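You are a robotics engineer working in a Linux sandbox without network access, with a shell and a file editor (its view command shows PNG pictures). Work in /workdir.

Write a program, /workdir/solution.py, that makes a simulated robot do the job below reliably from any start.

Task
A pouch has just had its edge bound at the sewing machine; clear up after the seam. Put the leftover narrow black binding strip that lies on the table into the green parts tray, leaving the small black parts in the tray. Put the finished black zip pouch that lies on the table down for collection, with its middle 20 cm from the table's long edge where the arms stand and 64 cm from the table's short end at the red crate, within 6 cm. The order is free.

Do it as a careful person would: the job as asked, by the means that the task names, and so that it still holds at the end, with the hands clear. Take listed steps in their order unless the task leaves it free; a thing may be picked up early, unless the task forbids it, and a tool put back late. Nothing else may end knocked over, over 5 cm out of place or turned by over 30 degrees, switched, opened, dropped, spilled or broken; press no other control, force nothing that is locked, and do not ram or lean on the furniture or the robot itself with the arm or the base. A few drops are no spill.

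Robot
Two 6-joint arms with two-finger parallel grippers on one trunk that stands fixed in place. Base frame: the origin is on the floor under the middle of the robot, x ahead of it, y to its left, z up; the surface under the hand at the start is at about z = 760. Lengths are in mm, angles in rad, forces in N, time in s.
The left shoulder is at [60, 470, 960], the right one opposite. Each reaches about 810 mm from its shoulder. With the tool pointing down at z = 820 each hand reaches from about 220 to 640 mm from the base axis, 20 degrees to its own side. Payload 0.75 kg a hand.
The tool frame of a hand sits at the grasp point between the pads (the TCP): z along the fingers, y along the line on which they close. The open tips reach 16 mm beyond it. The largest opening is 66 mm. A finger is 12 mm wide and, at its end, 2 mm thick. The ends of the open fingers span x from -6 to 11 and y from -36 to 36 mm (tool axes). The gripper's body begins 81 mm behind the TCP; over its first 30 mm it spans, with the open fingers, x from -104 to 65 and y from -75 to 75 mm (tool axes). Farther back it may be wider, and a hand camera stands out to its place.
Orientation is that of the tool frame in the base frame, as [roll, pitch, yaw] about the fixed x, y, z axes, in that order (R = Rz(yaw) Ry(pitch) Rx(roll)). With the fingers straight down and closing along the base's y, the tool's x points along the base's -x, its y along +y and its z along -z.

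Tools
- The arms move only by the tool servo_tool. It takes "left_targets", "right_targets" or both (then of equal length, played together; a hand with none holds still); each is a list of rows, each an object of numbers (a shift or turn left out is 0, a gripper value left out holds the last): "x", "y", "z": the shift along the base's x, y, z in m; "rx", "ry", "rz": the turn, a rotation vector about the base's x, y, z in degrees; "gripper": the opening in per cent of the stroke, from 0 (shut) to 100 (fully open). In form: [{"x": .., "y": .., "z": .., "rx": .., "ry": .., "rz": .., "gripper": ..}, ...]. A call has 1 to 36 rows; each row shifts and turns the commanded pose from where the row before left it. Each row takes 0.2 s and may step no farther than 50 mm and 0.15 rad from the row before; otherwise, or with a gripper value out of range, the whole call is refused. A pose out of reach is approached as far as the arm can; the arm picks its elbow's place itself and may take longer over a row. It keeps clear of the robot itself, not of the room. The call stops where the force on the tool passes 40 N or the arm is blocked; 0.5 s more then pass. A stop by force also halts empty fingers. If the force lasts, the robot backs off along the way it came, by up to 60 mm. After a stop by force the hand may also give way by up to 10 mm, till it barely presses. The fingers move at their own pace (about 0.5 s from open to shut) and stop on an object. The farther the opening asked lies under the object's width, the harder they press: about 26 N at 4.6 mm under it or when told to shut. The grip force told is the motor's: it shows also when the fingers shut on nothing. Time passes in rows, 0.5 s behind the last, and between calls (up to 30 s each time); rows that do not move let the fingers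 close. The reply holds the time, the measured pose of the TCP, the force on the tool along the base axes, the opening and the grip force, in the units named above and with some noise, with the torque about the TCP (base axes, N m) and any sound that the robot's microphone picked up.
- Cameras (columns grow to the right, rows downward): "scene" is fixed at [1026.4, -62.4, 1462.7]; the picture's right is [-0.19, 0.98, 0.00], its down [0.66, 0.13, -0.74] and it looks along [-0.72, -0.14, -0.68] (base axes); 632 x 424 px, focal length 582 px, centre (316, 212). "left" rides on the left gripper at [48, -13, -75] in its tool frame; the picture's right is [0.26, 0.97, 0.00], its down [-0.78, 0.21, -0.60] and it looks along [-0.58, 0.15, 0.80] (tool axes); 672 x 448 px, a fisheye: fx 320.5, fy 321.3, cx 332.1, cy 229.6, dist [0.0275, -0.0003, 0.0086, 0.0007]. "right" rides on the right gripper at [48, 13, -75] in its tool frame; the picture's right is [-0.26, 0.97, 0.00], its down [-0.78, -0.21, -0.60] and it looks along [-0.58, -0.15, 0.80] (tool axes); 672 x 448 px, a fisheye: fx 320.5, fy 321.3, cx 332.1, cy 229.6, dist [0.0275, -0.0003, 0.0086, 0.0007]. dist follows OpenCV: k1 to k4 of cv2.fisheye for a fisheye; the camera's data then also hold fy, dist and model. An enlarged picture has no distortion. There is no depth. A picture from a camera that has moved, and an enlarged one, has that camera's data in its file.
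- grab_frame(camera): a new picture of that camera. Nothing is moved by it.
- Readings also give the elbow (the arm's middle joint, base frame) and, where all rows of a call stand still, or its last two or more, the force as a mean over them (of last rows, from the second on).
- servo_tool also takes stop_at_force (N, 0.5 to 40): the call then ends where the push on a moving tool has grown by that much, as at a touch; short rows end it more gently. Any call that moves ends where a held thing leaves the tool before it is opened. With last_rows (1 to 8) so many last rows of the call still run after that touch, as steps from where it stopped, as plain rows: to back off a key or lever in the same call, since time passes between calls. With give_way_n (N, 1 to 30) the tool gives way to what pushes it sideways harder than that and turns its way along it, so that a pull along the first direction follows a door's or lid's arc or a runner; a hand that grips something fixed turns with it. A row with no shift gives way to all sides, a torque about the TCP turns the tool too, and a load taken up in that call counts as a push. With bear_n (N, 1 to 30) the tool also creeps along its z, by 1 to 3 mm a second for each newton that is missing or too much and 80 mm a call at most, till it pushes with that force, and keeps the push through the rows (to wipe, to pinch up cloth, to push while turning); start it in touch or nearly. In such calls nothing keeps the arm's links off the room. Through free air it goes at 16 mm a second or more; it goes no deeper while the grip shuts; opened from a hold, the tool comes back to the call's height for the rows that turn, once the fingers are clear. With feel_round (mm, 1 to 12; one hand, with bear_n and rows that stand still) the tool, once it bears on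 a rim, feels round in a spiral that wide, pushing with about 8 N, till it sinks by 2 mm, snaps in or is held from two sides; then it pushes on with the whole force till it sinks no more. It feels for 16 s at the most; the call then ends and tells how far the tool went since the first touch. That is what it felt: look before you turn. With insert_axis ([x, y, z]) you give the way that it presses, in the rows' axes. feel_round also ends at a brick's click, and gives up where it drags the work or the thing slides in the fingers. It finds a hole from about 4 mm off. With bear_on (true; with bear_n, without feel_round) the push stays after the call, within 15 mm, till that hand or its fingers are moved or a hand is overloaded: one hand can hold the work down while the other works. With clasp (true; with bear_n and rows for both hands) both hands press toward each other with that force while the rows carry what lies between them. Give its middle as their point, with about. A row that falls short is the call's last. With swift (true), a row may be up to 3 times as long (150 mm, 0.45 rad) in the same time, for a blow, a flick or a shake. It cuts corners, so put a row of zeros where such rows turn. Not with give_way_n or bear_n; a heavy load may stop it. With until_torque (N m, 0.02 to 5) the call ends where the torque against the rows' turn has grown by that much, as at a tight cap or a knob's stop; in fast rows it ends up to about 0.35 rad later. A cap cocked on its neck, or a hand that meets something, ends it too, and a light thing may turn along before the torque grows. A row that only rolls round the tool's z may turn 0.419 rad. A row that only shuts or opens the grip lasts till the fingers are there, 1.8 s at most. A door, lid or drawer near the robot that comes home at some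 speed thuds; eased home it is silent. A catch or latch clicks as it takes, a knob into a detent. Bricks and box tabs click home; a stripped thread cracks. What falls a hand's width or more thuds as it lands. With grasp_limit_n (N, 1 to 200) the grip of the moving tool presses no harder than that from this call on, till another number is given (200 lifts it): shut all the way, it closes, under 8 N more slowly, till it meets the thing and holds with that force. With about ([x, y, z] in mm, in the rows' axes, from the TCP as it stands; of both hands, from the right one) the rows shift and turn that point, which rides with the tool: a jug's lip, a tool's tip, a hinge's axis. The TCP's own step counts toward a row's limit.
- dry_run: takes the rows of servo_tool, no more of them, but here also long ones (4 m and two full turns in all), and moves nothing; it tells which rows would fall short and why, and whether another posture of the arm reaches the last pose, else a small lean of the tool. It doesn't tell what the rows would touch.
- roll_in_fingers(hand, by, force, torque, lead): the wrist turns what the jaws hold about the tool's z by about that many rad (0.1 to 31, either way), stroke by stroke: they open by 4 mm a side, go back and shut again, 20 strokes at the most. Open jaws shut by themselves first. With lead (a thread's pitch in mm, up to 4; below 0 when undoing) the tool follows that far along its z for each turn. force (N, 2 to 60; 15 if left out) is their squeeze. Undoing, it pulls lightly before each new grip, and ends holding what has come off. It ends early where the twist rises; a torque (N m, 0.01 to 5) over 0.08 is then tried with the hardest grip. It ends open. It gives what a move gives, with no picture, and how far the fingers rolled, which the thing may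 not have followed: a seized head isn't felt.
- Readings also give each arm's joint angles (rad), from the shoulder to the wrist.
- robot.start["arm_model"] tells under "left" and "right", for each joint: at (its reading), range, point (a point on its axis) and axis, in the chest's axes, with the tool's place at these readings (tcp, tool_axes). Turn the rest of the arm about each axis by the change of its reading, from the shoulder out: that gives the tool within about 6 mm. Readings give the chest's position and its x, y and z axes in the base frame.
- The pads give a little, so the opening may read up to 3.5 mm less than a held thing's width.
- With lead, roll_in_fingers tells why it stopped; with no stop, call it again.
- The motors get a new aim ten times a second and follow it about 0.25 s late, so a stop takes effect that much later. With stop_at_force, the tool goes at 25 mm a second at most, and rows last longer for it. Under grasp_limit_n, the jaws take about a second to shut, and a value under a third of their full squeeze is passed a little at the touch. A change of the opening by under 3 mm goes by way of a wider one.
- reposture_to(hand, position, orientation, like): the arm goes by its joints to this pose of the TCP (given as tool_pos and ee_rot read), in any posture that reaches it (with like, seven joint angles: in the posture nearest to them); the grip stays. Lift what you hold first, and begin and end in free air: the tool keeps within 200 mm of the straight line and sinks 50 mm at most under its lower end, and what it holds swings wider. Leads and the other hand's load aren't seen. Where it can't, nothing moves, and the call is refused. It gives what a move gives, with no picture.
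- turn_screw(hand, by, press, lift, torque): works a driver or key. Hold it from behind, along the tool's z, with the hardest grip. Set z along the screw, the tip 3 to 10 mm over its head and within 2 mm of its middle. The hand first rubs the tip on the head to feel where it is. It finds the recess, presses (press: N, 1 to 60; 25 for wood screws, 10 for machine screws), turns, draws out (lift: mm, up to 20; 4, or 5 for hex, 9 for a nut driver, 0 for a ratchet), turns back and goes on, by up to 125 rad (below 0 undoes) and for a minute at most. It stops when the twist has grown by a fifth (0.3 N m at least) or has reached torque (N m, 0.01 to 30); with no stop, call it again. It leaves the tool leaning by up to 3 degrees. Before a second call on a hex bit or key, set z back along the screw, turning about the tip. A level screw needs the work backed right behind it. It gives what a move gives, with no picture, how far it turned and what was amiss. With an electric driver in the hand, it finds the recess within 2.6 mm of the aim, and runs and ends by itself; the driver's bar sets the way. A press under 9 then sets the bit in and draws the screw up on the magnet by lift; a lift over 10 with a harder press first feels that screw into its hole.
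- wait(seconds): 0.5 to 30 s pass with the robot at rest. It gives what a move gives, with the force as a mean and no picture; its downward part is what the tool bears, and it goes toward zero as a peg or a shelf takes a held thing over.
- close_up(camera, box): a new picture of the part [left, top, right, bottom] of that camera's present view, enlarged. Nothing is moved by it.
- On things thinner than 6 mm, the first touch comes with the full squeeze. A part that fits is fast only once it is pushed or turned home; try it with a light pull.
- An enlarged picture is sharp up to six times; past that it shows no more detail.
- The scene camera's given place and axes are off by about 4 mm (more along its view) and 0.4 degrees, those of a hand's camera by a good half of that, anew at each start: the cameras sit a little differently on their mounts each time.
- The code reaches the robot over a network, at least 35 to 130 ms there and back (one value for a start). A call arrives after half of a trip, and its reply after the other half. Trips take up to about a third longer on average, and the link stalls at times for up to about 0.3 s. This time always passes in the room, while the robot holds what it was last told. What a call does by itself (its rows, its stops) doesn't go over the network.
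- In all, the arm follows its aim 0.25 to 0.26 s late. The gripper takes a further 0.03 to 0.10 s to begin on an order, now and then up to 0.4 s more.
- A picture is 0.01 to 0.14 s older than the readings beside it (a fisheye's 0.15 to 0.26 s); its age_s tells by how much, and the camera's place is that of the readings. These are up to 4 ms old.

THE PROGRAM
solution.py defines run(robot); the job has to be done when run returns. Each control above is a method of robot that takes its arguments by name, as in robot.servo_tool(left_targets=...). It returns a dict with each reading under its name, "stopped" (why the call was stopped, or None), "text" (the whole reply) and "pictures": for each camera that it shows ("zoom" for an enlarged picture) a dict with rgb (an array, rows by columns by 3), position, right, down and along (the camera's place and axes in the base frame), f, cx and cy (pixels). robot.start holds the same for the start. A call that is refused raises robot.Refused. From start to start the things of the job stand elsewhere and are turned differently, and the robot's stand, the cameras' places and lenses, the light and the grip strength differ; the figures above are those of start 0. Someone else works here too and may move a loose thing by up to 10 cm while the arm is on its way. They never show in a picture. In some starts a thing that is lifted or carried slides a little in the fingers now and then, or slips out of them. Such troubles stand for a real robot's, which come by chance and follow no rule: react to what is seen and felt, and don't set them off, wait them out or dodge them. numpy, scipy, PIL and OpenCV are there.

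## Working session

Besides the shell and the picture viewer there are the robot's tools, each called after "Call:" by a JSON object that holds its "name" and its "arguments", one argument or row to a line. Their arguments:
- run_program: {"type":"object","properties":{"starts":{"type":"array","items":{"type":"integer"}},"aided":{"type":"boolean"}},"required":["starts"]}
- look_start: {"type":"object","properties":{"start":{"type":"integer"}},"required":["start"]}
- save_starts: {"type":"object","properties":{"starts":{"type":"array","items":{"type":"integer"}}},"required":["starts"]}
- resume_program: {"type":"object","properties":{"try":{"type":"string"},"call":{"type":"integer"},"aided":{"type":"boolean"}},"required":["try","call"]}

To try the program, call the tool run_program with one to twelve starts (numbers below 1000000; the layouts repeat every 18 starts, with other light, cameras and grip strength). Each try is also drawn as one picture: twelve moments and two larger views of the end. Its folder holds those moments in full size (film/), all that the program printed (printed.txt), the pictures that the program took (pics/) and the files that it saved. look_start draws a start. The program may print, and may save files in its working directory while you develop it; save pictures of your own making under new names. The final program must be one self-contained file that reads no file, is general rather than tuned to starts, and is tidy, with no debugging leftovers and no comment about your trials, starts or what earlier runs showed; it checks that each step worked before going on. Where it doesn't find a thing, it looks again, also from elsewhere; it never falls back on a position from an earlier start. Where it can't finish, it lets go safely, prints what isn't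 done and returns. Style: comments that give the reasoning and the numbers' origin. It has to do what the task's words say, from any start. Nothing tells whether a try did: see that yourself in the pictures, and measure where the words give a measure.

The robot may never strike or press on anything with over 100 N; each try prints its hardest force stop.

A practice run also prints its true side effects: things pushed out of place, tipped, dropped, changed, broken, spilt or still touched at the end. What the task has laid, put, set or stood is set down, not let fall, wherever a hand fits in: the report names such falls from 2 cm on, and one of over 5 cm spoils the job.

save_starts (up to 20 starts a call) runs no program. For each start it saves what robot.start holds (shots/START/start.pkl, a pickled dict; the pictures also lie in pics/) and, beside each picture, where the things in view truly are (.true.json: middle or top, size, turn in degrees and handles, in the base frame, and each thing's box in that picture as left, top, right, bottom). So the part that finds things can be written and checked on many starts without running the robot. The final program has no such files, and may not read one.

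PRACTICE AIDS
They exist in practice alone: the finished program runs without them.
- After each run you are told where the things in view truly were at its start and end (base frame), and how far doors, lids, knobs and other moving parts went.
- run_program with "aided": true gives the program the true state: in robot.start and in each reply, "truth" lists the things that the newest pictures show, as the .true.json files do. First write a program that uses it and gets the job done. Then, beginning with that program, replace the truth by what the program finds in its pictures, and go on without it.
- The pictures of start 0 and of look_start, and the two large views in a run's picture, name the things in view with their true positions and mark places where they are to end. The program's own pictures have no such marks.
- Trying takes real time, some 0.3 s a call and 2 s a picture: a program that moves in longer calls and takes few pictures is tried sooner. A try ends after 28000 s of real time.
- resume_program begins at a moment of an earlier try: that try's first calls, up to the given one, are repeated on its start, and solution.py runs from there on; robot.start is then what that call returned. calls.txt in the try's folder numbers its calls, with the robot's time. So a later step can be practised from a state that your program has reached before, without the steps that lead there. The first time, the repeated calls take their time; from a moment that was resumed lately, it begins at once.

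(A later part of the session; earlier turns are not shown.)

Call:
{"name": "run_program", "arguments": {
  "starts": [108,109,110,111,113,115,118,120,121,124],
  "aided": true
}}

```text
start 108: the program crashed; ended at 12 s after 10 calls; force stops 0; side effects: none; picture: runs/008_start108/film.png
truly, at the start (base frame, mm): binding strip at the needle middle [498.0, -119.0, 761.0]; green parts tray middle [451.0, 47.0, 775.0], turned 8.0 degrees; pouch at the needle middle [570.0, -440.0, 766.0]; table back strip top [382.0, -130.0, 760.0], turned 90.0 degrees; black strap slider middle [418.0, 69.0, 766.0], turned 119.0 degrees; black strap slider middle [425.0, 17.0, 766.0], turned 8.0 degrees; black strap slider middle [467.0, 76.0, 766.0], turned 156.0 degrees; black strap slider middle [474.0, 24.0, 766.0], turned 45.0 degrees; hand brush middle [428.0, 309.0, 799.0], turned 90.0 degrees; black strap slider middle [517.0, 82.0, 766.0], turned -167.0 degrees; black strap slider middle [524.0, 31.0, 766.0], turned 82.0 degrees
truly, at the end (base frame, mm): binding strip at the needle middle [498.0, -119.0, 761.0]; green parts tray middle [451.0, 47.0, 775.0], turned 8.0 degrees; pouch at the needle middle [570.0, -440.0, 766.0]; table back strip top [382.0, -130.0, 760.0], turned 90.0 degrees; hand brush middle [428.0, 309.0, 799.0], turned 90.0 degrees; black strap slider middle [418.0, 69.0, 766.0], turned 119.0 degrees; black strap slider middle [425.0, 17.0, 766.0], turned 8.0 degrees; black strap slider middle [467.0, 76.0, 766.0], turned 156.0 degrees; red thread cone middle [610.0, 365.0, 890.0], turned 90.0 degrees; black strap slider middle [474.0, 24.0, 766.0], turned 45.0 degrees; black strap slider middle [517.0, 82.0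, 766.0], turned -167.0 degrees; black strap slider middle [524.0, 31.0, 766.0], turned 82.0 degrees
truly, parts that move: bobbin winder latch turns from -35 (shut) to 10 (open) degrees: -35 at the start, -35 to -35 on the way, -35 at the end; bobbin winder spindle turns from 0 (shut) to 360 (open) degrees: 0 at the start, 0 to 0 on the way, 0 at the end
Traceback (most recent call last):
  File "solution.py", line 988, in run
    try: _run(_Spy(robot))
         ~~~~^^^^^^^^^^^^^
  File "solution.py", line 939, in run
    step()
    ~~~~^^
  File "solution.py", line 978, in g
    try: r=f(self,*a,**k)
           ~^^^^^^^^^^^^^
  File "solution.py", line 839, in stow_strip
    hint = self.glimpse(find_strip)
  File "solution.py", line 978, in g
    try: r=f(self,*a,**k)
           ~^^^^^^^^^^^^^
  File "solution.py", line 788, in glimpse
    patch = find(self.patches(view)) if view.fisheye else None
                                        ^^^^^^^^^^^^
ValueError: The truth value of an array with more than one element is ambiguous. Use a.any() or a.all()

start 109: the program crashed; ended at 12 s after 10 calls; force stops 0; side effects: none; picture: runs/008_start109/film.png
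truly, at the start (base frame, mm): binding strip at the needle middle [498.0, -69.0, 761.0]; green parts tray middle [397.0, 68.0, 775.0], turned -158.0 degrees; pouch at the needle middle [570.0, -390.0, 766.0]; table back strip top [382.0, -80.0, 760.0], turned 90.0 degrees; black strap slider middle [369.0, 84.0, 766.0], turned -120.0 degrees; black strap slider middle [322.0, 65.0, 766.0], turned -84.0 degrees; black strap slider middle [388.0, 36.0, 766.0], turned -10.0 degrees; black strap slider middle [342.0, 17.0, 766.0], turned 28.0 degrees; black strap slider middle [415.0, 104.0, 766.0], turned -157.0 degrees; black strap slider middle [435.0, 55.0, 766.0], turned -46.0 degrees; hand brush middle [434.0, 359.0, 799.0], turned 90.0 degrees; red thread cone middle [610.0, 415.0, 890.0], turned 90.0 degrees
truly, at the end (base frame, mm): binding strip at the needle middle [498.0, -69.0, 761.0]; green parts tray middle [397.0, 68.0, 775.0], turned -158.0 degrees; pouch at the needle middle [570.0, -390.0, 766.0]; table back strip top [382.0, -80.0, 760.0], turned 90.0 degrees; hand brush middle [434.0, 359.0, 799.0], turned 90.0 degrees; black strap slider middle [369.0, 84.0, 766.0], turned -120.0 degrees; black strap slider middle [322.0, 65.0, 766.0], turned -84.0 degrees; black strap slider middle [342.0, 17.0, 766.0], turned 28.0 degrees; black strap slider middle [415.0, 104.0, 766.0], turned -157.0 degrees; black strap slider middle [388.0, 36.0, 766.0], turned -10.0 degrees; black strap slider middle [435.0, 55.0, 766.0], turned -46.0 degrees; red thread cone middle [610.0, 415.0, 890.0], turned 90.0 degrees
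Traceback (most recent call last):
  File "solution.py", line 988, in run
    try: _run(_Spy(robot))
         ~~~~^^^^^^^^^^^^^
  File "solution.py", line 939, in run
    step()
    ~~~~^^
  File "solution.py", line 978, in g
    try: r=f(self,*a,**k)
           ~^^^^^^^^^^^^^
  File "solution.py", line 839, in stow_strip
    hint = self.glimpse(find_strip)
  File "solution.py", line 978, in g
    try: r=f(self,*a,**k)
           ~^^^^^^^^^^^^^
  File "solution.py", line 788, in glimpse
    patch = find(self.patches(view)) if view.fisheye else None
                                        ^^^^^^^^^^^^
ValueError: The truth value of an array with more than one element is ambiguous. Use a.any() or a.all()

start 110: the program crashed; ended at 12 s after 10 calls; force stops 0; side effects: none; picture: runs/008_start110/film.png
truly, at the start (base frame, mm): binding strip at the needle middle [498.0, -19.0, 761.0]; green parts tray middle [515.0, 164.0, 775.0], turned 166.0 degrees; pouch at the needle middle [570.0, -340.0, 766.0]; table back strip top [382.0, -30.0, 760.0], turned 90.0 degrees; black strap slider middle [441.0, 156.0, 766.0], turned -9.0 degrees; black strap slider middle [454.0, 207.0, 766.0], turned -120.0 degrees; black strap slider middle [489.0, 144.0, 766.0], turned -46.0 degrees; black strap slider middle [502.0, 194.0, 766.0], turned -157.0 degrees; black strap slider middle [538.0, 131.0, 766.0], turned -83.0 degrees; black strap slider middle [551.0, 182.0, 766.0], turned 166.0 degrees; presser foot lifter middle [765.0, -105.0, 902.0], turned to 84.5 degrees (shut 0.0, open 85.0); hand brush middle [518.0, 409.0, 799.0], turned 90.0 degrees
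truly, at the end (base frame, mm): binding strip at the needle middle [498.0, -19.0, 761.0]; green parts tray middle [515.0, 164.0, 775.0], turned 166.0 degrees; pouch at the needle middle [570.0, -340.0, 766.0]; table back strip top [382.0, -30.0, 760.0], turned 90.0 degrees; black strap slider middle [454.0, 207.0, 766.0], turned -120.0 degrees; black strap slider middle [441.0, 156.0, 766.0], turned -9.0 degrees; black strap slider middle [502.0, 194.0, 766.0], turned -157.0 degrees; black strap slider middle [489.0, 144.0, 766.0], turned -46.0 degrees; hand brush middle [518.0, 409.0, 799.0], turned 90.0 degrees; black strap slider middle [551.0, 182.0, 766.0], turned 166.0 degrees; black strap slider middle [538.0, 131.0, 766.0], turned -83.0 degrees; red thread cone middle [610.0, 465.0, 890.0], turned 90.0 degrees
truly, parts that move: presser foot lifter turns from 0 (shut) to 85 (open) degrees: 84.5 at the start, 84.5 to 84.5 on the way, 84.5 at the end
Traceback (most recent call last):
  File "solution.py", line 988, in run
    try: _run(_Spy(robot))
         ~~~~^^^^^^^^^^^^^
  File "solution.py", line 939, in run
    step()
    ~~~~^^
  File "solution.py", line 978, in g
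    try: r=f(self,*a,**k)
           ~^^^^^^^^^^^^^
  File "solution.py", line 839, in stow_strip
    hint = self.glimpse(find_strip)
  File "solution.py", line 978, in g
    try: r=f(self,*a,**k)
           ~^^^^^^^^^^^^^
  File "solution.py", line 788, in glimpse
    patch = find(self.patches(view)) if view.fisheye else None
                                        ^^^^^^^^^^^^
ValueError: The truth value of an array with more than one element is ambiguous. Use a.any() or a.all()

start 111: the program crashed; ended at 11 s after 10 calls; force stops 0; side effects: none; picture: runs/008_start111/film.png
truly, at the start (base frame, mm): binding strip at the needle middle [548.0, -119.0, 761.0]; green parts tray middle [393.0, 13.0, 775.0], turned -20.0 degrees; pouch at the needle middle [620.0, -440.0, 766.0]; table back strip top [432.0, -130.0, 760.0], turned 90.0 degrees; black strap slider middle [374.0, 48.0, 766.0], turned 91.0 degrees; black strap slider middle [356.0, -1.0, 766.0], turned -20.0 degrees; black strap slider middle [421.0, 31.0, 766.0], turned 128.0 degrees; black strap slider middle [403.0, -18.0, 766.0], turned 17.0 degrees; black strap slider middle [468.0, 14.0, 766.0], turned 165.0 degrees; black strap slider middle [450.0, -35.0, 766.0], turned 54.0 degrees; hand brush middle [432.0, 270.0, 799.0], turned 90.0 degrees
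truly, at the end (base frame, mm): binding strip at the needle middle [548.0, -119.0, 761.0]; green parts tray middle [393.0, 13.0, 775.0], turned -20.0 degrees; pouch at the needle middle [620.0, -440.0, 766.0]; table back strip top [432.0, -130.0, 760.0], turned 90.0 degrees; hand brush middle [432.0, 270.0, 799.0], turned 90.0 degrees; black strap slider middle [403.0, -18.0, 766.0], turned 17.0 degrees; black strap slider middle [356.0, -1.0, 766.0], turned -20.0 degrees; black strap slider middle [450.0, -35.0, 766.0], turned 54.0 degrees; black strap slider middle [374.0, 48.0, 766.0], turned 91.0 degrees; black strap slider middle [421.0, 31.0, 766.0], turned 128.0 degrees; black strap slider middle [468.0, 14.0, 766.0], turned 165.0 degrees; red thread cone middle [660.0, 365.0, 890.0], turned 90.0 degrees
Traceback (most recent call last):
  File "solution.py", line 988, in run
    try: _run(_Spy(robot))
         ~~~~^^^^^^^^^^^^^
  File "solution.py", line 939, in run
    step()
    ~~~~^^
  File "solution.py", line 978, in g
    try: r=f(self,*a,**k)
           ~^^^^^^^^^^^^^
  File "solution.py", line 839, in stow_strip
    hint = self.glimpse(find_strip)
  File "solution.py", line 978, in g
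    try: r=f(self,*a,**k)
           ~^^^^^^^^^^^^^
  File "solution.py", line 788, in glimpse
    patch = find(self.patches(view)) if view.fisheye else None
                                        ^^^^^^^^^^^^
ValueError: The truth value of an array with more than one element is ambiguous. Use a.any() or a.all()

start 113: the program crashed; ended at 11 s after 10 calls; force stops 0; side effects: none; picture: runs/008_start113/film.png
truly, at the start (base frame, mm): binding strip at the needle middle [548.0, -119.0, 761.0]; green parts tray middle [475.0, 11.0, 775.0], turned -16.0 degrees; pouch at the needle middle [620.0, -440.0, 766.0]; table back strip top [432.0, -130.0, 760.0], turned 90.0 degrees; black strap slider middle [439.0, -6.0, 766.0], turned -15.0 degrees; black strap slider middle [453.0, 44.0, 766.0], turned 96.0 degrees; black strap slider middle [487.0, -19.0, 766.0], turned 22.0 degrees; black strap slider middle [501.0, 31.0, 766.0], turned 132.0 degrees; hand brush middle [354.0, 309.0, 799.0], turned 90.0 degrees; black strap slider middle [536.0, -33.0, 766.0], turned 58.0 degrees; black strap slider middle [549.0, 17.0, 766.0], turned 170.0 degrees; presser foot lifter middle [815.0, -205.0, 902.0], turned to 84.5 degrees (shut 0.0, open 85.0)
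truly, at the end (base frame, mm): binding strip at the needle middle [548.0, -119.0, 761.0]; green parts tray middle [475.0, 11.0, 775.0], turned -16.0 degrees; pouch at the needle middle [620.0, -440.0, 766.0]; table back strip top [432.0, -130.0, 760.0], turned 90.0 degrees; hand brush middle [354.0, 309.0, 799.0], turned 90.0 degrees; black strap slider middle [439.0, -6.0, 766.0], turned -15.0 degrees; black strap slider middle [487.0, -19.0, 766.0], turned 22.0 degrees; black strap slider middle [536.0, -33.0, 766.0], turned 58.0 degrees; black strap slider middle [453.0, 44.0, 766.0], turned 96.0 degrees; black strap slider middle [501.0, 31.0, 766.0], turned 132.0 degrees; black strap slider middle [549.0, 17.0, 766.0], turned 170.0 degrees; red thread cone middle [660.0, 365.0, 890.0], turned 90.0 degrees
truly, parts that move: presser foot lifter turns from 0 (shut) to 85 (open) degrees: 84.5 at the start, 84.5 to 84.5 on the way, 84.5 at the end
Traceback (most recent call last):
  File "solution.py", line 988, in run
    try: _run(_Spy(robot))
         ~~~~^^^^^^^^^^^^^
  File "solution.py", line 939, in run
    step()
    ~~~~^^
  File "solution.py", line 978, in g
    try: r=f(self,*a,**k)
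           ~^^^^^^^^^^^^^
  File "solution.py", line 839, in stow_strip
    hint = self.glimpse(find_strip)
  File "solution.py", line 978, in g
    try: r=f(self,*a,**k)
           ~^^^^^^^^^^^^^
  File "solution.py", line 788, in glimpse
    patch = find(self.patches(view)) if view.fisheye else None
                                        ^^^^^^^^^^^^
ValueError: The truth value of an array with more than one element is ambiguous. Use a.any() or a.all()

start 115: the program crashed; ended at 13 s after 10 calls; force stops 0; side effects: none; picture: runs/008_start115/film.png
truly, at the start (base frame, mm): binding strip at the needle middle [548.0, -69.0, 761.0]; green parts tray middle [502.0, 83.0, 775.0], turned -128.0 degrees; pouch at the needle middle [620.0, -390.0, 766.0]; table back strip top [432.0, -80.0, 760.0], turned 90.0 degrees; black strap slider middle [439.0, 44.0, 766.0], turned -54.0 degrees; black strap slider middle [469.0, 83.0, 766.0], turned -91.0 degrees; black strap slider middle [500.0, 123.0, 766.0], turned -128.0 degrees; black strap slider middle [480.0, 12.0, 766.0], turned 57.0 degrees; black strap slider middle [510.0, 51.0, 766.0], turned 20.0 degrees; black strap slider middle [541.0, 91.0, 766.0], turned -17.0 degrees; hand brush middle [552.0, 359.0, 799.0], turned 90.0 degrees
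truly, at the end (base frame, mm): binding strip at the needle middle [548.0, -69.0, 761.0]; green parts tray middle [502.0, 83.0, 775.0], turned -128.0 degrees; pouch at the needle middle [620.0, -390.0, 766.0]; table back strip top [432.0, -80.0, 760.0], turned 90.0 degrees; black strap slider middle [469.0, 83.0, 766.0], turned -91.0 degrees; black strap slider middle [500.0, 123.0, 766.0], turned -128.0 degrees; black strap slider middle [439.0, 44.0, 766.0], turned -54.0 degrees; black strap slider middle [480.0, 12.0, 766.0], turned 57.0 degrees; hand brush middle [552.0, 359.0, 799.0], turned 90.0 degrees; black strap slider middle [510.0, 51.0, 766.0], turned 20.0 degrees; black strap slider middle [541.0, 91.0, 766.0], turned -17.0 degrees; red thread cone middle [660.0, 415.0, 890.0], turned 90.0 degrees
Traceback (most recent call last):
  File "solution.py", line 988, in run
    try: _run(_Spy(robot))
         ~~~~^^^^^^^^^^^^^
  File "solution.py", line 939, in run
    step()
    ~~~~^^
  File "solution.py", line 978, in g
    try: r=f(self,*a,**k)
           ~^^^^^^^^^^^^^
  File "solution.py", line 839, in stow_strip
    hint = self.glimpse(find_strip)
  File "solution.py", line 978, in g
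    try: r=f(self,*a,**k)
           ~^^^^^^^^^^^^^
  File "solution.py", line 788, in glimpse
    patch = find(self.patches(view)) if view.fisheye else None
                                        ^^^^^^^^^^^^
ValueError: The truth value of an array with more than one element is ambiguous. Use a.any() or a.all()

start 118: the program crashed; ended at 12 s after 10 calls; force stops 0; side effects: none; picture: runs/008_start118/film.png
truly, at the start (base frame, mm): binding strip at the needle middle [498.0, -119.0, 761.0]; green parts tray middle [432.0, 68.0, 775.0], turned -106.0 degrees; pouch at the needle middle [570.0, -440.0, 766.0]; table back strip top [382.0, -130.0, 760.0], turned 90.0 degrees; black strap slider middle [401.0, 56.0, 766.0], turned -69.0 degrees; black strap slider middle [415.0, 104.0, 766.0], turned -106.0 degrees; black strap slider middle [388.0, 8.0, 766.0], turned -32.0 degrees; black strap slider middle [451.0, 42.0, 766.0], turned 42.0 degrees; black strap slider middle [465.0, 90.0, 766.0], turned 5.0 degrees; black strap slider middle [437.0, -6.0, 766.0], turned 79.0 degrees; hand brush middle [305.0, 309.0, 799.0], turned 90.0 degrees; red thread cone middle [610.0, 365.0, 890.0], turned 90.0 degrees
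truly, at the end (base frame, mm): binding strip at the needle middle [498.0, -119.0, 761.0]; green parts tray middle [432.0, 68.0, 775.0], turned -106.0 degrees; pouch at the needle middle [570.0, -440.0, 766.0]; table back strip top [382.0, -130.0, 760.0], turned 90.0 degrees; hand brush middle [305.0, 309.0, 799.0], turned 90.0 degrees; black strap slider middle [388.0, 8.0, 766.0], turned -32.0 degrees; black strap slider middle [415.0, 104.0, 766.0], turned -106.0 degrees; black strap slider middle [437.0, -6.0, 766.0], turned 79.0 degrees; black strap slider middle [401.0, 56.0, 766.0], turned -69.0 degrees; black strap slider middle [465.0, 90.0, 766.0], turned 5.0 degrees; red thread cone middle [610.0, 365.0, 890.0], turned 90.0 degrees; black strap slider middle [451.0, 42.0, 766.0], turned 42.0 degrees
Traceback (most recent call last):
  File "solution.py", line 988, in run
    try: _run(_Spy(robot))
         ~~~~^^^^^^^^^^^^^
  File "solution.py", line 939, in run
    step()
    ~~~~^^
  File "solution.py", line 978, in g
    try: r=f(self,*a,**k)
           ~^^^^^^^^^^^^^
  File "solution.py", line 839, in stow_strip
    hint = self.glimpse(find_strip)
  File "solution.py", line 978, in g
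    try: r=f(self,*a,**k)
           ~^^^^^^^^^^^^^
  File "solution.py", line 788, in glimpse
    patch = find(self.patches(view)) if view.fisheye else None
                                        ^^^^^^^^^^^^
ValueError: The truth value of an array with more than one element is ambiguous. Use a.any() or a.all()

start 120: the program crashed; ended at 12 s after 10 calls; force stops 0; side effects: none; picture: runs/008_start120/film.png
truly, at the start (base frame, mm): binding strip at the needle middle [498.0, -119.0, 761.0]; green parts tray middle [507.0, 40.0, 775.0], turned 10.0 degrees; pouch at the needle middle [570.0, -440.0, 766.0]; table back strip top [382.0, -130.0, 760.0], turned 90.0 degrees; black strap slider middle [473.0, 60.0, 766.0], turned 121.0 degrees; black strap slider middle [482.0, 9.0, 766.0], turned 10.0 degrees; black strap slider middle [522.0, 69.0, 766.0], turned 158.0 degrees; black strap slider middle [531.0, 18.0, 766.0], turned 47.0 degrees; black strap slider middle [571.0, 78.0, 766.0], turned -165.0 degrees; hand brush middle [507.0, 309.0, 799.0], turned 90.0 degrees; black strap slider middle [581.0, 27.0, 766.0], turned 84.0 degrees; presser foot lifter middle [765.0, -205.0, 902.0], turned to 84.5 degrees (shut 0.0, open 85.0); red thread cone middle [610.0, 365.0, 890.0], turned 90.0 degrees; foot pressure knob middle [828.0, -189.0, 1048.0], turned to 0.0 degrees (shut -180.0, open 180.0)
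truly, at the end (base frame, mm): binding strip at the needle middle [498.0, -119.0, 761.0]; green parts tray middle [507.0, 40.0, 775.0], turned 10.0 degrees; pouch at the needle middle [570.0, -440.0, 766.0]; table back strip top [382.0, -130.0, 760.0], turned 90.0 degrees; hand brush middle [507.0, 309.0, 799.0], turned 90.0 degrees; red thread cone middle [610.0, 365.0, 890.0], turned 90.0 degrees; black strap slider middle [473.0, 60.0, 766.0], turned 121.0 degrees; black strap slider middle [482.0, 9.0, 766.0], turned 10.0 degrees; black strap slider middle [522.0, 69.0, 766.0], turned 158.0 degrees; black strap slider middle [531.0, 18.0, 766.0], turned 47.0 degrees; black strap slider middle [571.0, 78.0, 766.0], turned -165.0 degrees; black strap slider middle [581.0, 27.0, 766.0], turned 84.0 degrees
truly, parts that move: presser foot lifter turns from 0 (shut) to 85 (open) degrees: 84.5 at the start, 84.5 to 84.5 on the way, 84.5 at the end; foot pressure knob turns from -180 (shut) to 180 (open) degrees: 0 at the start, 0 to 0 on the way, 0 at the end; bobbin winder latch turns from -35 (shut) to 10 (open) degrees: -35 at the start, -35 to -35 on the way, -35 at the end; bobbin winder spindle turns from 0 (shut) to 360 (open) degrees: 0 at the start, 0 to 0 on the way, 0 at the end
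Traceback (most recent call last):
  File "solution.py", line 988, in run
    try: _run(_Spy(robot))
         ~~~~^^^^^^^^^^^^^
  File "solution.py", line 939, in run
    step()
    ~~~~^^
  File "solution.py", line 978, in g
    try: r=f(self,*a,**k)
           ~^^^^^^^^^^^^^
  File "solution.py", line 839, in stow_strip
    hint = self.glimpse(find_strip)
  File "solution.py", line 978, in g
    try: r=f(self,*a,**k)
           ~^^^^^^^^^^^^^
  File "solution.py", line 788, in glimpse
    patch = find(self.patches(view)) if view.fisheye else None
                                        ^^^^^^^^^^^^
ValueError: The truth value of an array with more than one element is ambiguous. Use a.any() or a.all()

start 121: the program crashed; ended at 13 s after 10 calls; force stops 0; side effects: none; picture: runs/008_start121/film.png
truly, at the start (base frame, mm): binding strip at the needle middle [548.0, -119.0, 761.0]; green parts tray middle [381.0, 73.0, 775.0], turned -2.0 degrees; pouch at the needle middle [620.0, -440.0, 766.0]; table back strip top [432.0, -130.0, 760.0], turned 90.0 degrees; black strap slider middle [350.0, 48.0, 766.0], turned -2.0 degrees; black strap slider middle [352.0, 100.0, 766.0], turned 109.0 degrees; black strap slider middle [400.0, 46.0, 766.0], turned 35.0 degrees; black strap slider middle [402.0, 98.0, 766.0], turned 146.0 degrees; black strap slider middle [450.0, 45.0, 766.0], turned 72.0 degrees; black strap slider middle [452.0, 97.0, 766.0], turned -177.0 degrees; hand brush middle [432.0, 353.0, 799.0], turned 90.0 degrees; red thread cone middle [660.0, 365.0, 890.0], turned 90.0 degrees
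truly, at the end (base frame, mm): binding strip at the needle middle [548.0, -119.0, 761.0]; green parts tray middle [381.0, 73.0, 775.0], turned -2.0 degrees; pouch at the needle middle [620.0, -440.0, 766.0]; table back strip top [432.0, -130.0, 760.0], turned 90.0 degrees; hand brush middle [432.0, 353.0, 799.0], turned 90.0 degrees; black strap slider middle [352.0, 100.0, 766.0], turned 109.0 degrees; black strap slider middle [402.0, 98.0, 766.0], turned 146.0 degrees; black strap slider middle [350.0, 48.0, 766.0], turned -2.0 degrees; black strap slider middle [452.0, 97.0, 766.0], turned -177.0 degrees; black strap slider middle [400.0, 46.0, 766.0], turned 35.0 degrees; black strap slider middle [450.0, 45.0, 766.0], turned 72.0 degrees; red thread cone middle [660.0, 365.0, 890.0], turned 90.0 degrees
Traceback (most recent call last):
  File "solution.py", line 988, in run
    try: _run(_Spy(robot))
         ~~~~^^^^^^^^^^^^^
  File "solution.py", line 939, in run
    step()
    ~~~~^^
  File "solution.py", line 978, in g
    try: r=f(self,*a,**k)
           ~^^^^^^^^^^^^^
  File "solution.py", line 839, in stow_strip
    hint = self.glimpse(find_strip)
  File "solution.py", line 978, in g
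    try: r=f(self,*a,**k)
           ~^^^^^^^^^^^^^
  File "solution.py", line 788, in glimpse
    patch = find(self.patches(view)) if view.fisheye else None
                                        ^^^^^^^^^^^^
ValueError: The truth value of an array with more than one element is ambiguous. Use a.any() or a.all()

start 124: the program crashed; ended at 12 s after 10 calls; force stops 0; side effects: none; picture: runs/008_start124/film.png
truly, at the start (base frame, mm): binding strip at the needle middle [498.0, -19.0, 761.0]; green parts tray middle [519.0, 132.0, 775.0], turned -83.0 degrees; pouch at the needle middle [570.0, -340.0, 766.0]; table back strip top [382.0, -30.0, 760.0], turned 90.0 degrees; black strap slider middle [490.0, 159.0, 766.0], turned -83.0 degrees; black strap slider middle [495.0, 109.0, 766.0], turned -46.0 degrees; black strap slider middle [541.0, 165.0, 766.0], turned 28.0 degrees; black strap slider middle [501.0, 60.0, 766.0], turned -9.0 degrees; black strap slider middle [547.0, 115.0, 766.0], turned 65.0 degrees; black strap slider middle [553.0, 66.0, 766.0], turned 102.0 degrees; red thread cone middle [610.0, 465.0, 890.0], turned 90.0 degrees; hand brush middle [382.0, 512.0, 799.0], turned 90.0 degrees; presser foot lifter middle [765.0, -105.0, 902.0], turned to 84.5 degrees (shut 0.0, open 85.0)
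truly, at the end (base frame, mm): binding strip at the needle middle [498.0, -19.0, 761.0]; green parts tray middle [519.0, 132.0, 775.0], turned -83.0 degrees; pouch at the needle middle [570.0, -340.0, 766.0]; table back strip top [382.0, -30.0, 760.0], turned 90.0 degrees; black strap slider middle [490.0, 159.0, 766.0], turned -83.0 degrees; black strap slider middle [495.0, 109.0, 766.0], turned -46.0 degrees; black strap slider middle [541.0, 165.0, 766.0], turned 28.0 degrees; hand brush middle [382.0, 512.0, 799.0], turned 90.0 degrees; black strap slider middle [501.0, 60.0, 766.0], turned -9.0 degrees; black strap slider middle [547.0, 115.0, 766.0], turned 65.0 degrees; black strap slider middle [553.0, 66.0, 766.0], turned 102.0 degrees; red thread cone middle [610.0, 465.0, 890.0], turned 90.0 degrees
truly, parts that move: presser foot lifter turns from 0 (shut) to 85 (open) degrees: 84.5 at the start, 84.5 to 84.5 on the way, 84.5 at the end
Traceback (most recent call last):
  File "solution.py", line 988, in run
    try: _run(_Spy(robot))
         ~~~~^^^^^^^^^^^^^
  File "solution.py", line 939, in run
    step()
    ~~~~^^
  File "solution.py", line 978, in g
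    try: r=f(self,*a,**k)
           ~^^^^^^^^^^^^^
  File "solution.py", line 839, in stow_strip
    hint = self.glimpse(find_strip)
  File "solution.py", line 978, in g
    try: r=f(self,*a,**k)
           ~^^^^^^^^^^^^^
  File "solution.py", line 788, in glimpse
    patch = find(self.patches(view)) if view.fisheye else None
                                        ^^^^^^^^^^^^
ValueError: The truth value of an array with more than one element is ambiguous. Use a.any() or a.all()
```

```bash
cd /workdir && sed -i 's/if view.fisheye else None/if view.fisheye is not None else None/' part3.py && cat part1.py part2.py part3.py dbg.py > solution.py; which pyflakes pylint flake8; python -m pyflakes solution.py 2>&1 | head
```

```text
python3.13: No module named pyflakeswhich: no pyflakes in (/usr/local/sbin:/usr/local/bin:/usr/sbin:/usr/bin:/sbin:/bin)
which: no pylint in (/usr/local/sbin:/usr/local/bin:/usr/sbin:/usr/bin:/sbin:/bin)
which: no flake8 in (/usr/local/sbin:/usr/local/bin:/usr/sbin:/usr/bin:/sbin:/bin)
```

Call:
{"name": "run_program", "arguments": {
  "starts": [110],
  "aided": true
}}

```text
start 110: the program ran to its end; ended at 116 s after 69 calls; force stops 0; side effects: none; picture: runs/009_start110/film.png
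truly, at the start (base frame, mm): binding strip at the needle middle [498.0, -19.0, 761.0]; green parts tray middle [515.0, 164.0, 775.0], turned 166.0 degrees; pouch at the needle middle [570.0, -340.0, 766.0]; table back strip top [382.0, -30.0, 760.0], turned 90.0 degrees; black strap slider middle [441.0, 156.0, 766.0], turned -9.0 degrees; black strap slider middle [454.0, 207.0, 766.0], turned -120.0 degrees; black strap slider middle [489.0, 144.0, 766.0], turned -46.0 degrees; black strap slider middle [502.0, 194.0, 766.0], turned -157.0 degrees; black strap slider middle [538.0, 131.0, 766.0], turned -83.0 degrees; black strap slider middle [551.0, 182.0, 766.0], turned 166.0 degrees; presser foot lifter middle [765.0, -105.0, 902.0], turned to 84.5 degrees (shut 0.0, open 85.0); hand brush middle [518.0, 409.0, 799.0], turned 90.0 degrees
truly, at the end (base frame, mm): binding strip at the needle middle [511.0, 150.0, 772.0]; green parts tray middle [515.0, 164.0, 775.0], turned 166.0 degrees; pouch at the needle middle [570.0, -340.0, 766.0]; table back strip top [382.0, -30.0, 760.0], turned 90.0 degrees; hand brush middle [518.0, 409.0, 799.0], turned 90.0 degrees; red thread cone middle [610.0, 465.0, 890.0], turned 90.0 degrees; black strap slider middle [454.0, 207.0, 766.0], turned -120.0 degrees; black strap slider middle [502.0, 194.0, 766.0], turned -157.0 degrees; black strap slider middle [441.0, 156.0, 766.0], turned -9.0 degrees; black strap slider middle [489.0, 144.0, 766.0], turned -46.0 degrees; black strap slider middle [551.0, 182.0, 766.0], turned 166.0 degrees; black strap slider middle [538.0, 131.0, 766.0], turned -83.0 degrees
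truly, parts that move: presser foot lifter turns from 0 (shut) to 85 (open) degrees: 84.5 at the start, 84.5 to 84.5 on the way, 84.5 at the end; presser foot slides from 0 (shut) to 14 (open) mm: 11.7 at the start, 11.7 to 11.7 on the way, 11.7 at the end; foot pressure knob turns from -180 (shut) to 180 (open) degrees: 0 at the start, 0 to 0 on the way, 0 at the end; bobbin cover plate slides from 0 (shut) to 58 (open) mm: 0 at the start, 0 to 0 on the way, 0 at the end; needle bar slides from -1 (shut) to 34 (open) mm: 0 at the start, 0 to 0 on the way, 0 at the end; bobbin winder spindle turns from 0 (shut) to 360 (open) degrees: 0 at the start, 0 to 0 on the way, 0 at the end; bobbin winder latch turns from -35 (shut) to 10 (open) degrees: -35 at the start, -35 to -35 on the way, -35 at the end; needle lamp switch turns from -40 (shut) to 40 (open) degrees: -40 at the start, -40 to -40 on the way, -40 at the end
```

```bash
cd /workdir && python summ.py 009; grep -v -E "let_go|survey" runs/009_start110/notes.txt | cut -c1-200 | head -30
```

```text
110 L2: False 152.0
  [25] r s0,h-5,l25,0,to table open 1.9 False 192.5
  [52] l s0,h-57,l0,0,to tray open 1.7 hang [-80 -15 -27] [ 86  -9 -38] end [-95 -19 766] [ 96 -15 765] top 784 o1.7 False -7.3
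[10] calibrate .. from 10 -> True Box([512. 163.],164.8) [443.7 -98.1] cpu13.9
[10] glimpse find_strip from 10 -> Patch([496. -18.],-4,a3648,w20,True) cpu0.5
[10] plan Patch([496. -18.],-4,a3648,w20,True) from 10 -> Carry(right,[496. -18.],s0,h-5,l25,0,to table[360. -20.]h120) cpu4.9
[13] look_at_tray right from 10 -> view Box([513. 171.],165.5) cpu0.7
[13] over_rim False Patch([473. -15.],-4,a2868,w20,False) 152.0
[13] strip_is_in view from 13 -> False cpu0.2
[15] search find_strip Patch([496. -18.],-4,a3648,w20,True) right 170 from 13 -> Patch([493. -20.],-4,a3992,w21,True) cpu0.3
[15] plan Patch([493. -20.],-4,a3992,w21,True) from 15 -> Carry(right,[494. -20.],s0,h-5,l25,0,to table[360. -20.]h120) cpu3.9
[25] pinch_strip Carry(right,[494. -20.],s0,h-5,l25,0,to table[360. -20.]h120) from 15 -> True cpu0.4
[34] lay_strip Carry(right,[494. -20.],s0,h-5,l25,0,to table[360. -20.]h120) from 25 -> None cpu0.1
[38] plan Patch([360. -20.],-60,a0,w0,True) from 38 -> Carry(left,[360. -20.],s0,h-60,l0,0,to tray[513. 171.]h-14) cpu0.0
[41] look_at_tray left from 38 -> view Box([513. 163.],165.8) cpu0.7
[41] over_rim False Patch([397. -37.],-54,a1308,w20,False) 192.5
[41] strip_is_in view from 41 -> False cpu0.2
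[43] search find_strip Box([360. -20.],-60.0) left 170 from 41 -> Patch([361. -15.],-55,a3632,w22,True) cpu0.3
[43] plan Patch([361. -15.],-55,a3632,w22,True) from 43 -> Carry(left,[362. -16.],s0,h-57,l0,0,to tray[513. 163.]h-14) cpu0.0
[52] pinch_strip Carry(left,[362. -16.],s0,h-57,l0,0,to tray[513. 163.]h-14) from 43 -> True cpu0.4
[58] tray again Box([512. 165.],165.4)
[62] lay_strip Carry(left,[362. -16.],s0,h-57,l0,0,to tray[513. 163.]h-14) from 52 -> None cpu1.3
[68] look_at_tray left from 66 -> view Box([506. 166.],165.6) cpu0.7
[68] over_rim False Patch([493. 150.],-15,a2956,w24,True) -7.3
[68] strip_is_in view from 68 -> True cpu0.2
[68] stow_strip from 10 -> None cpu14.8
```

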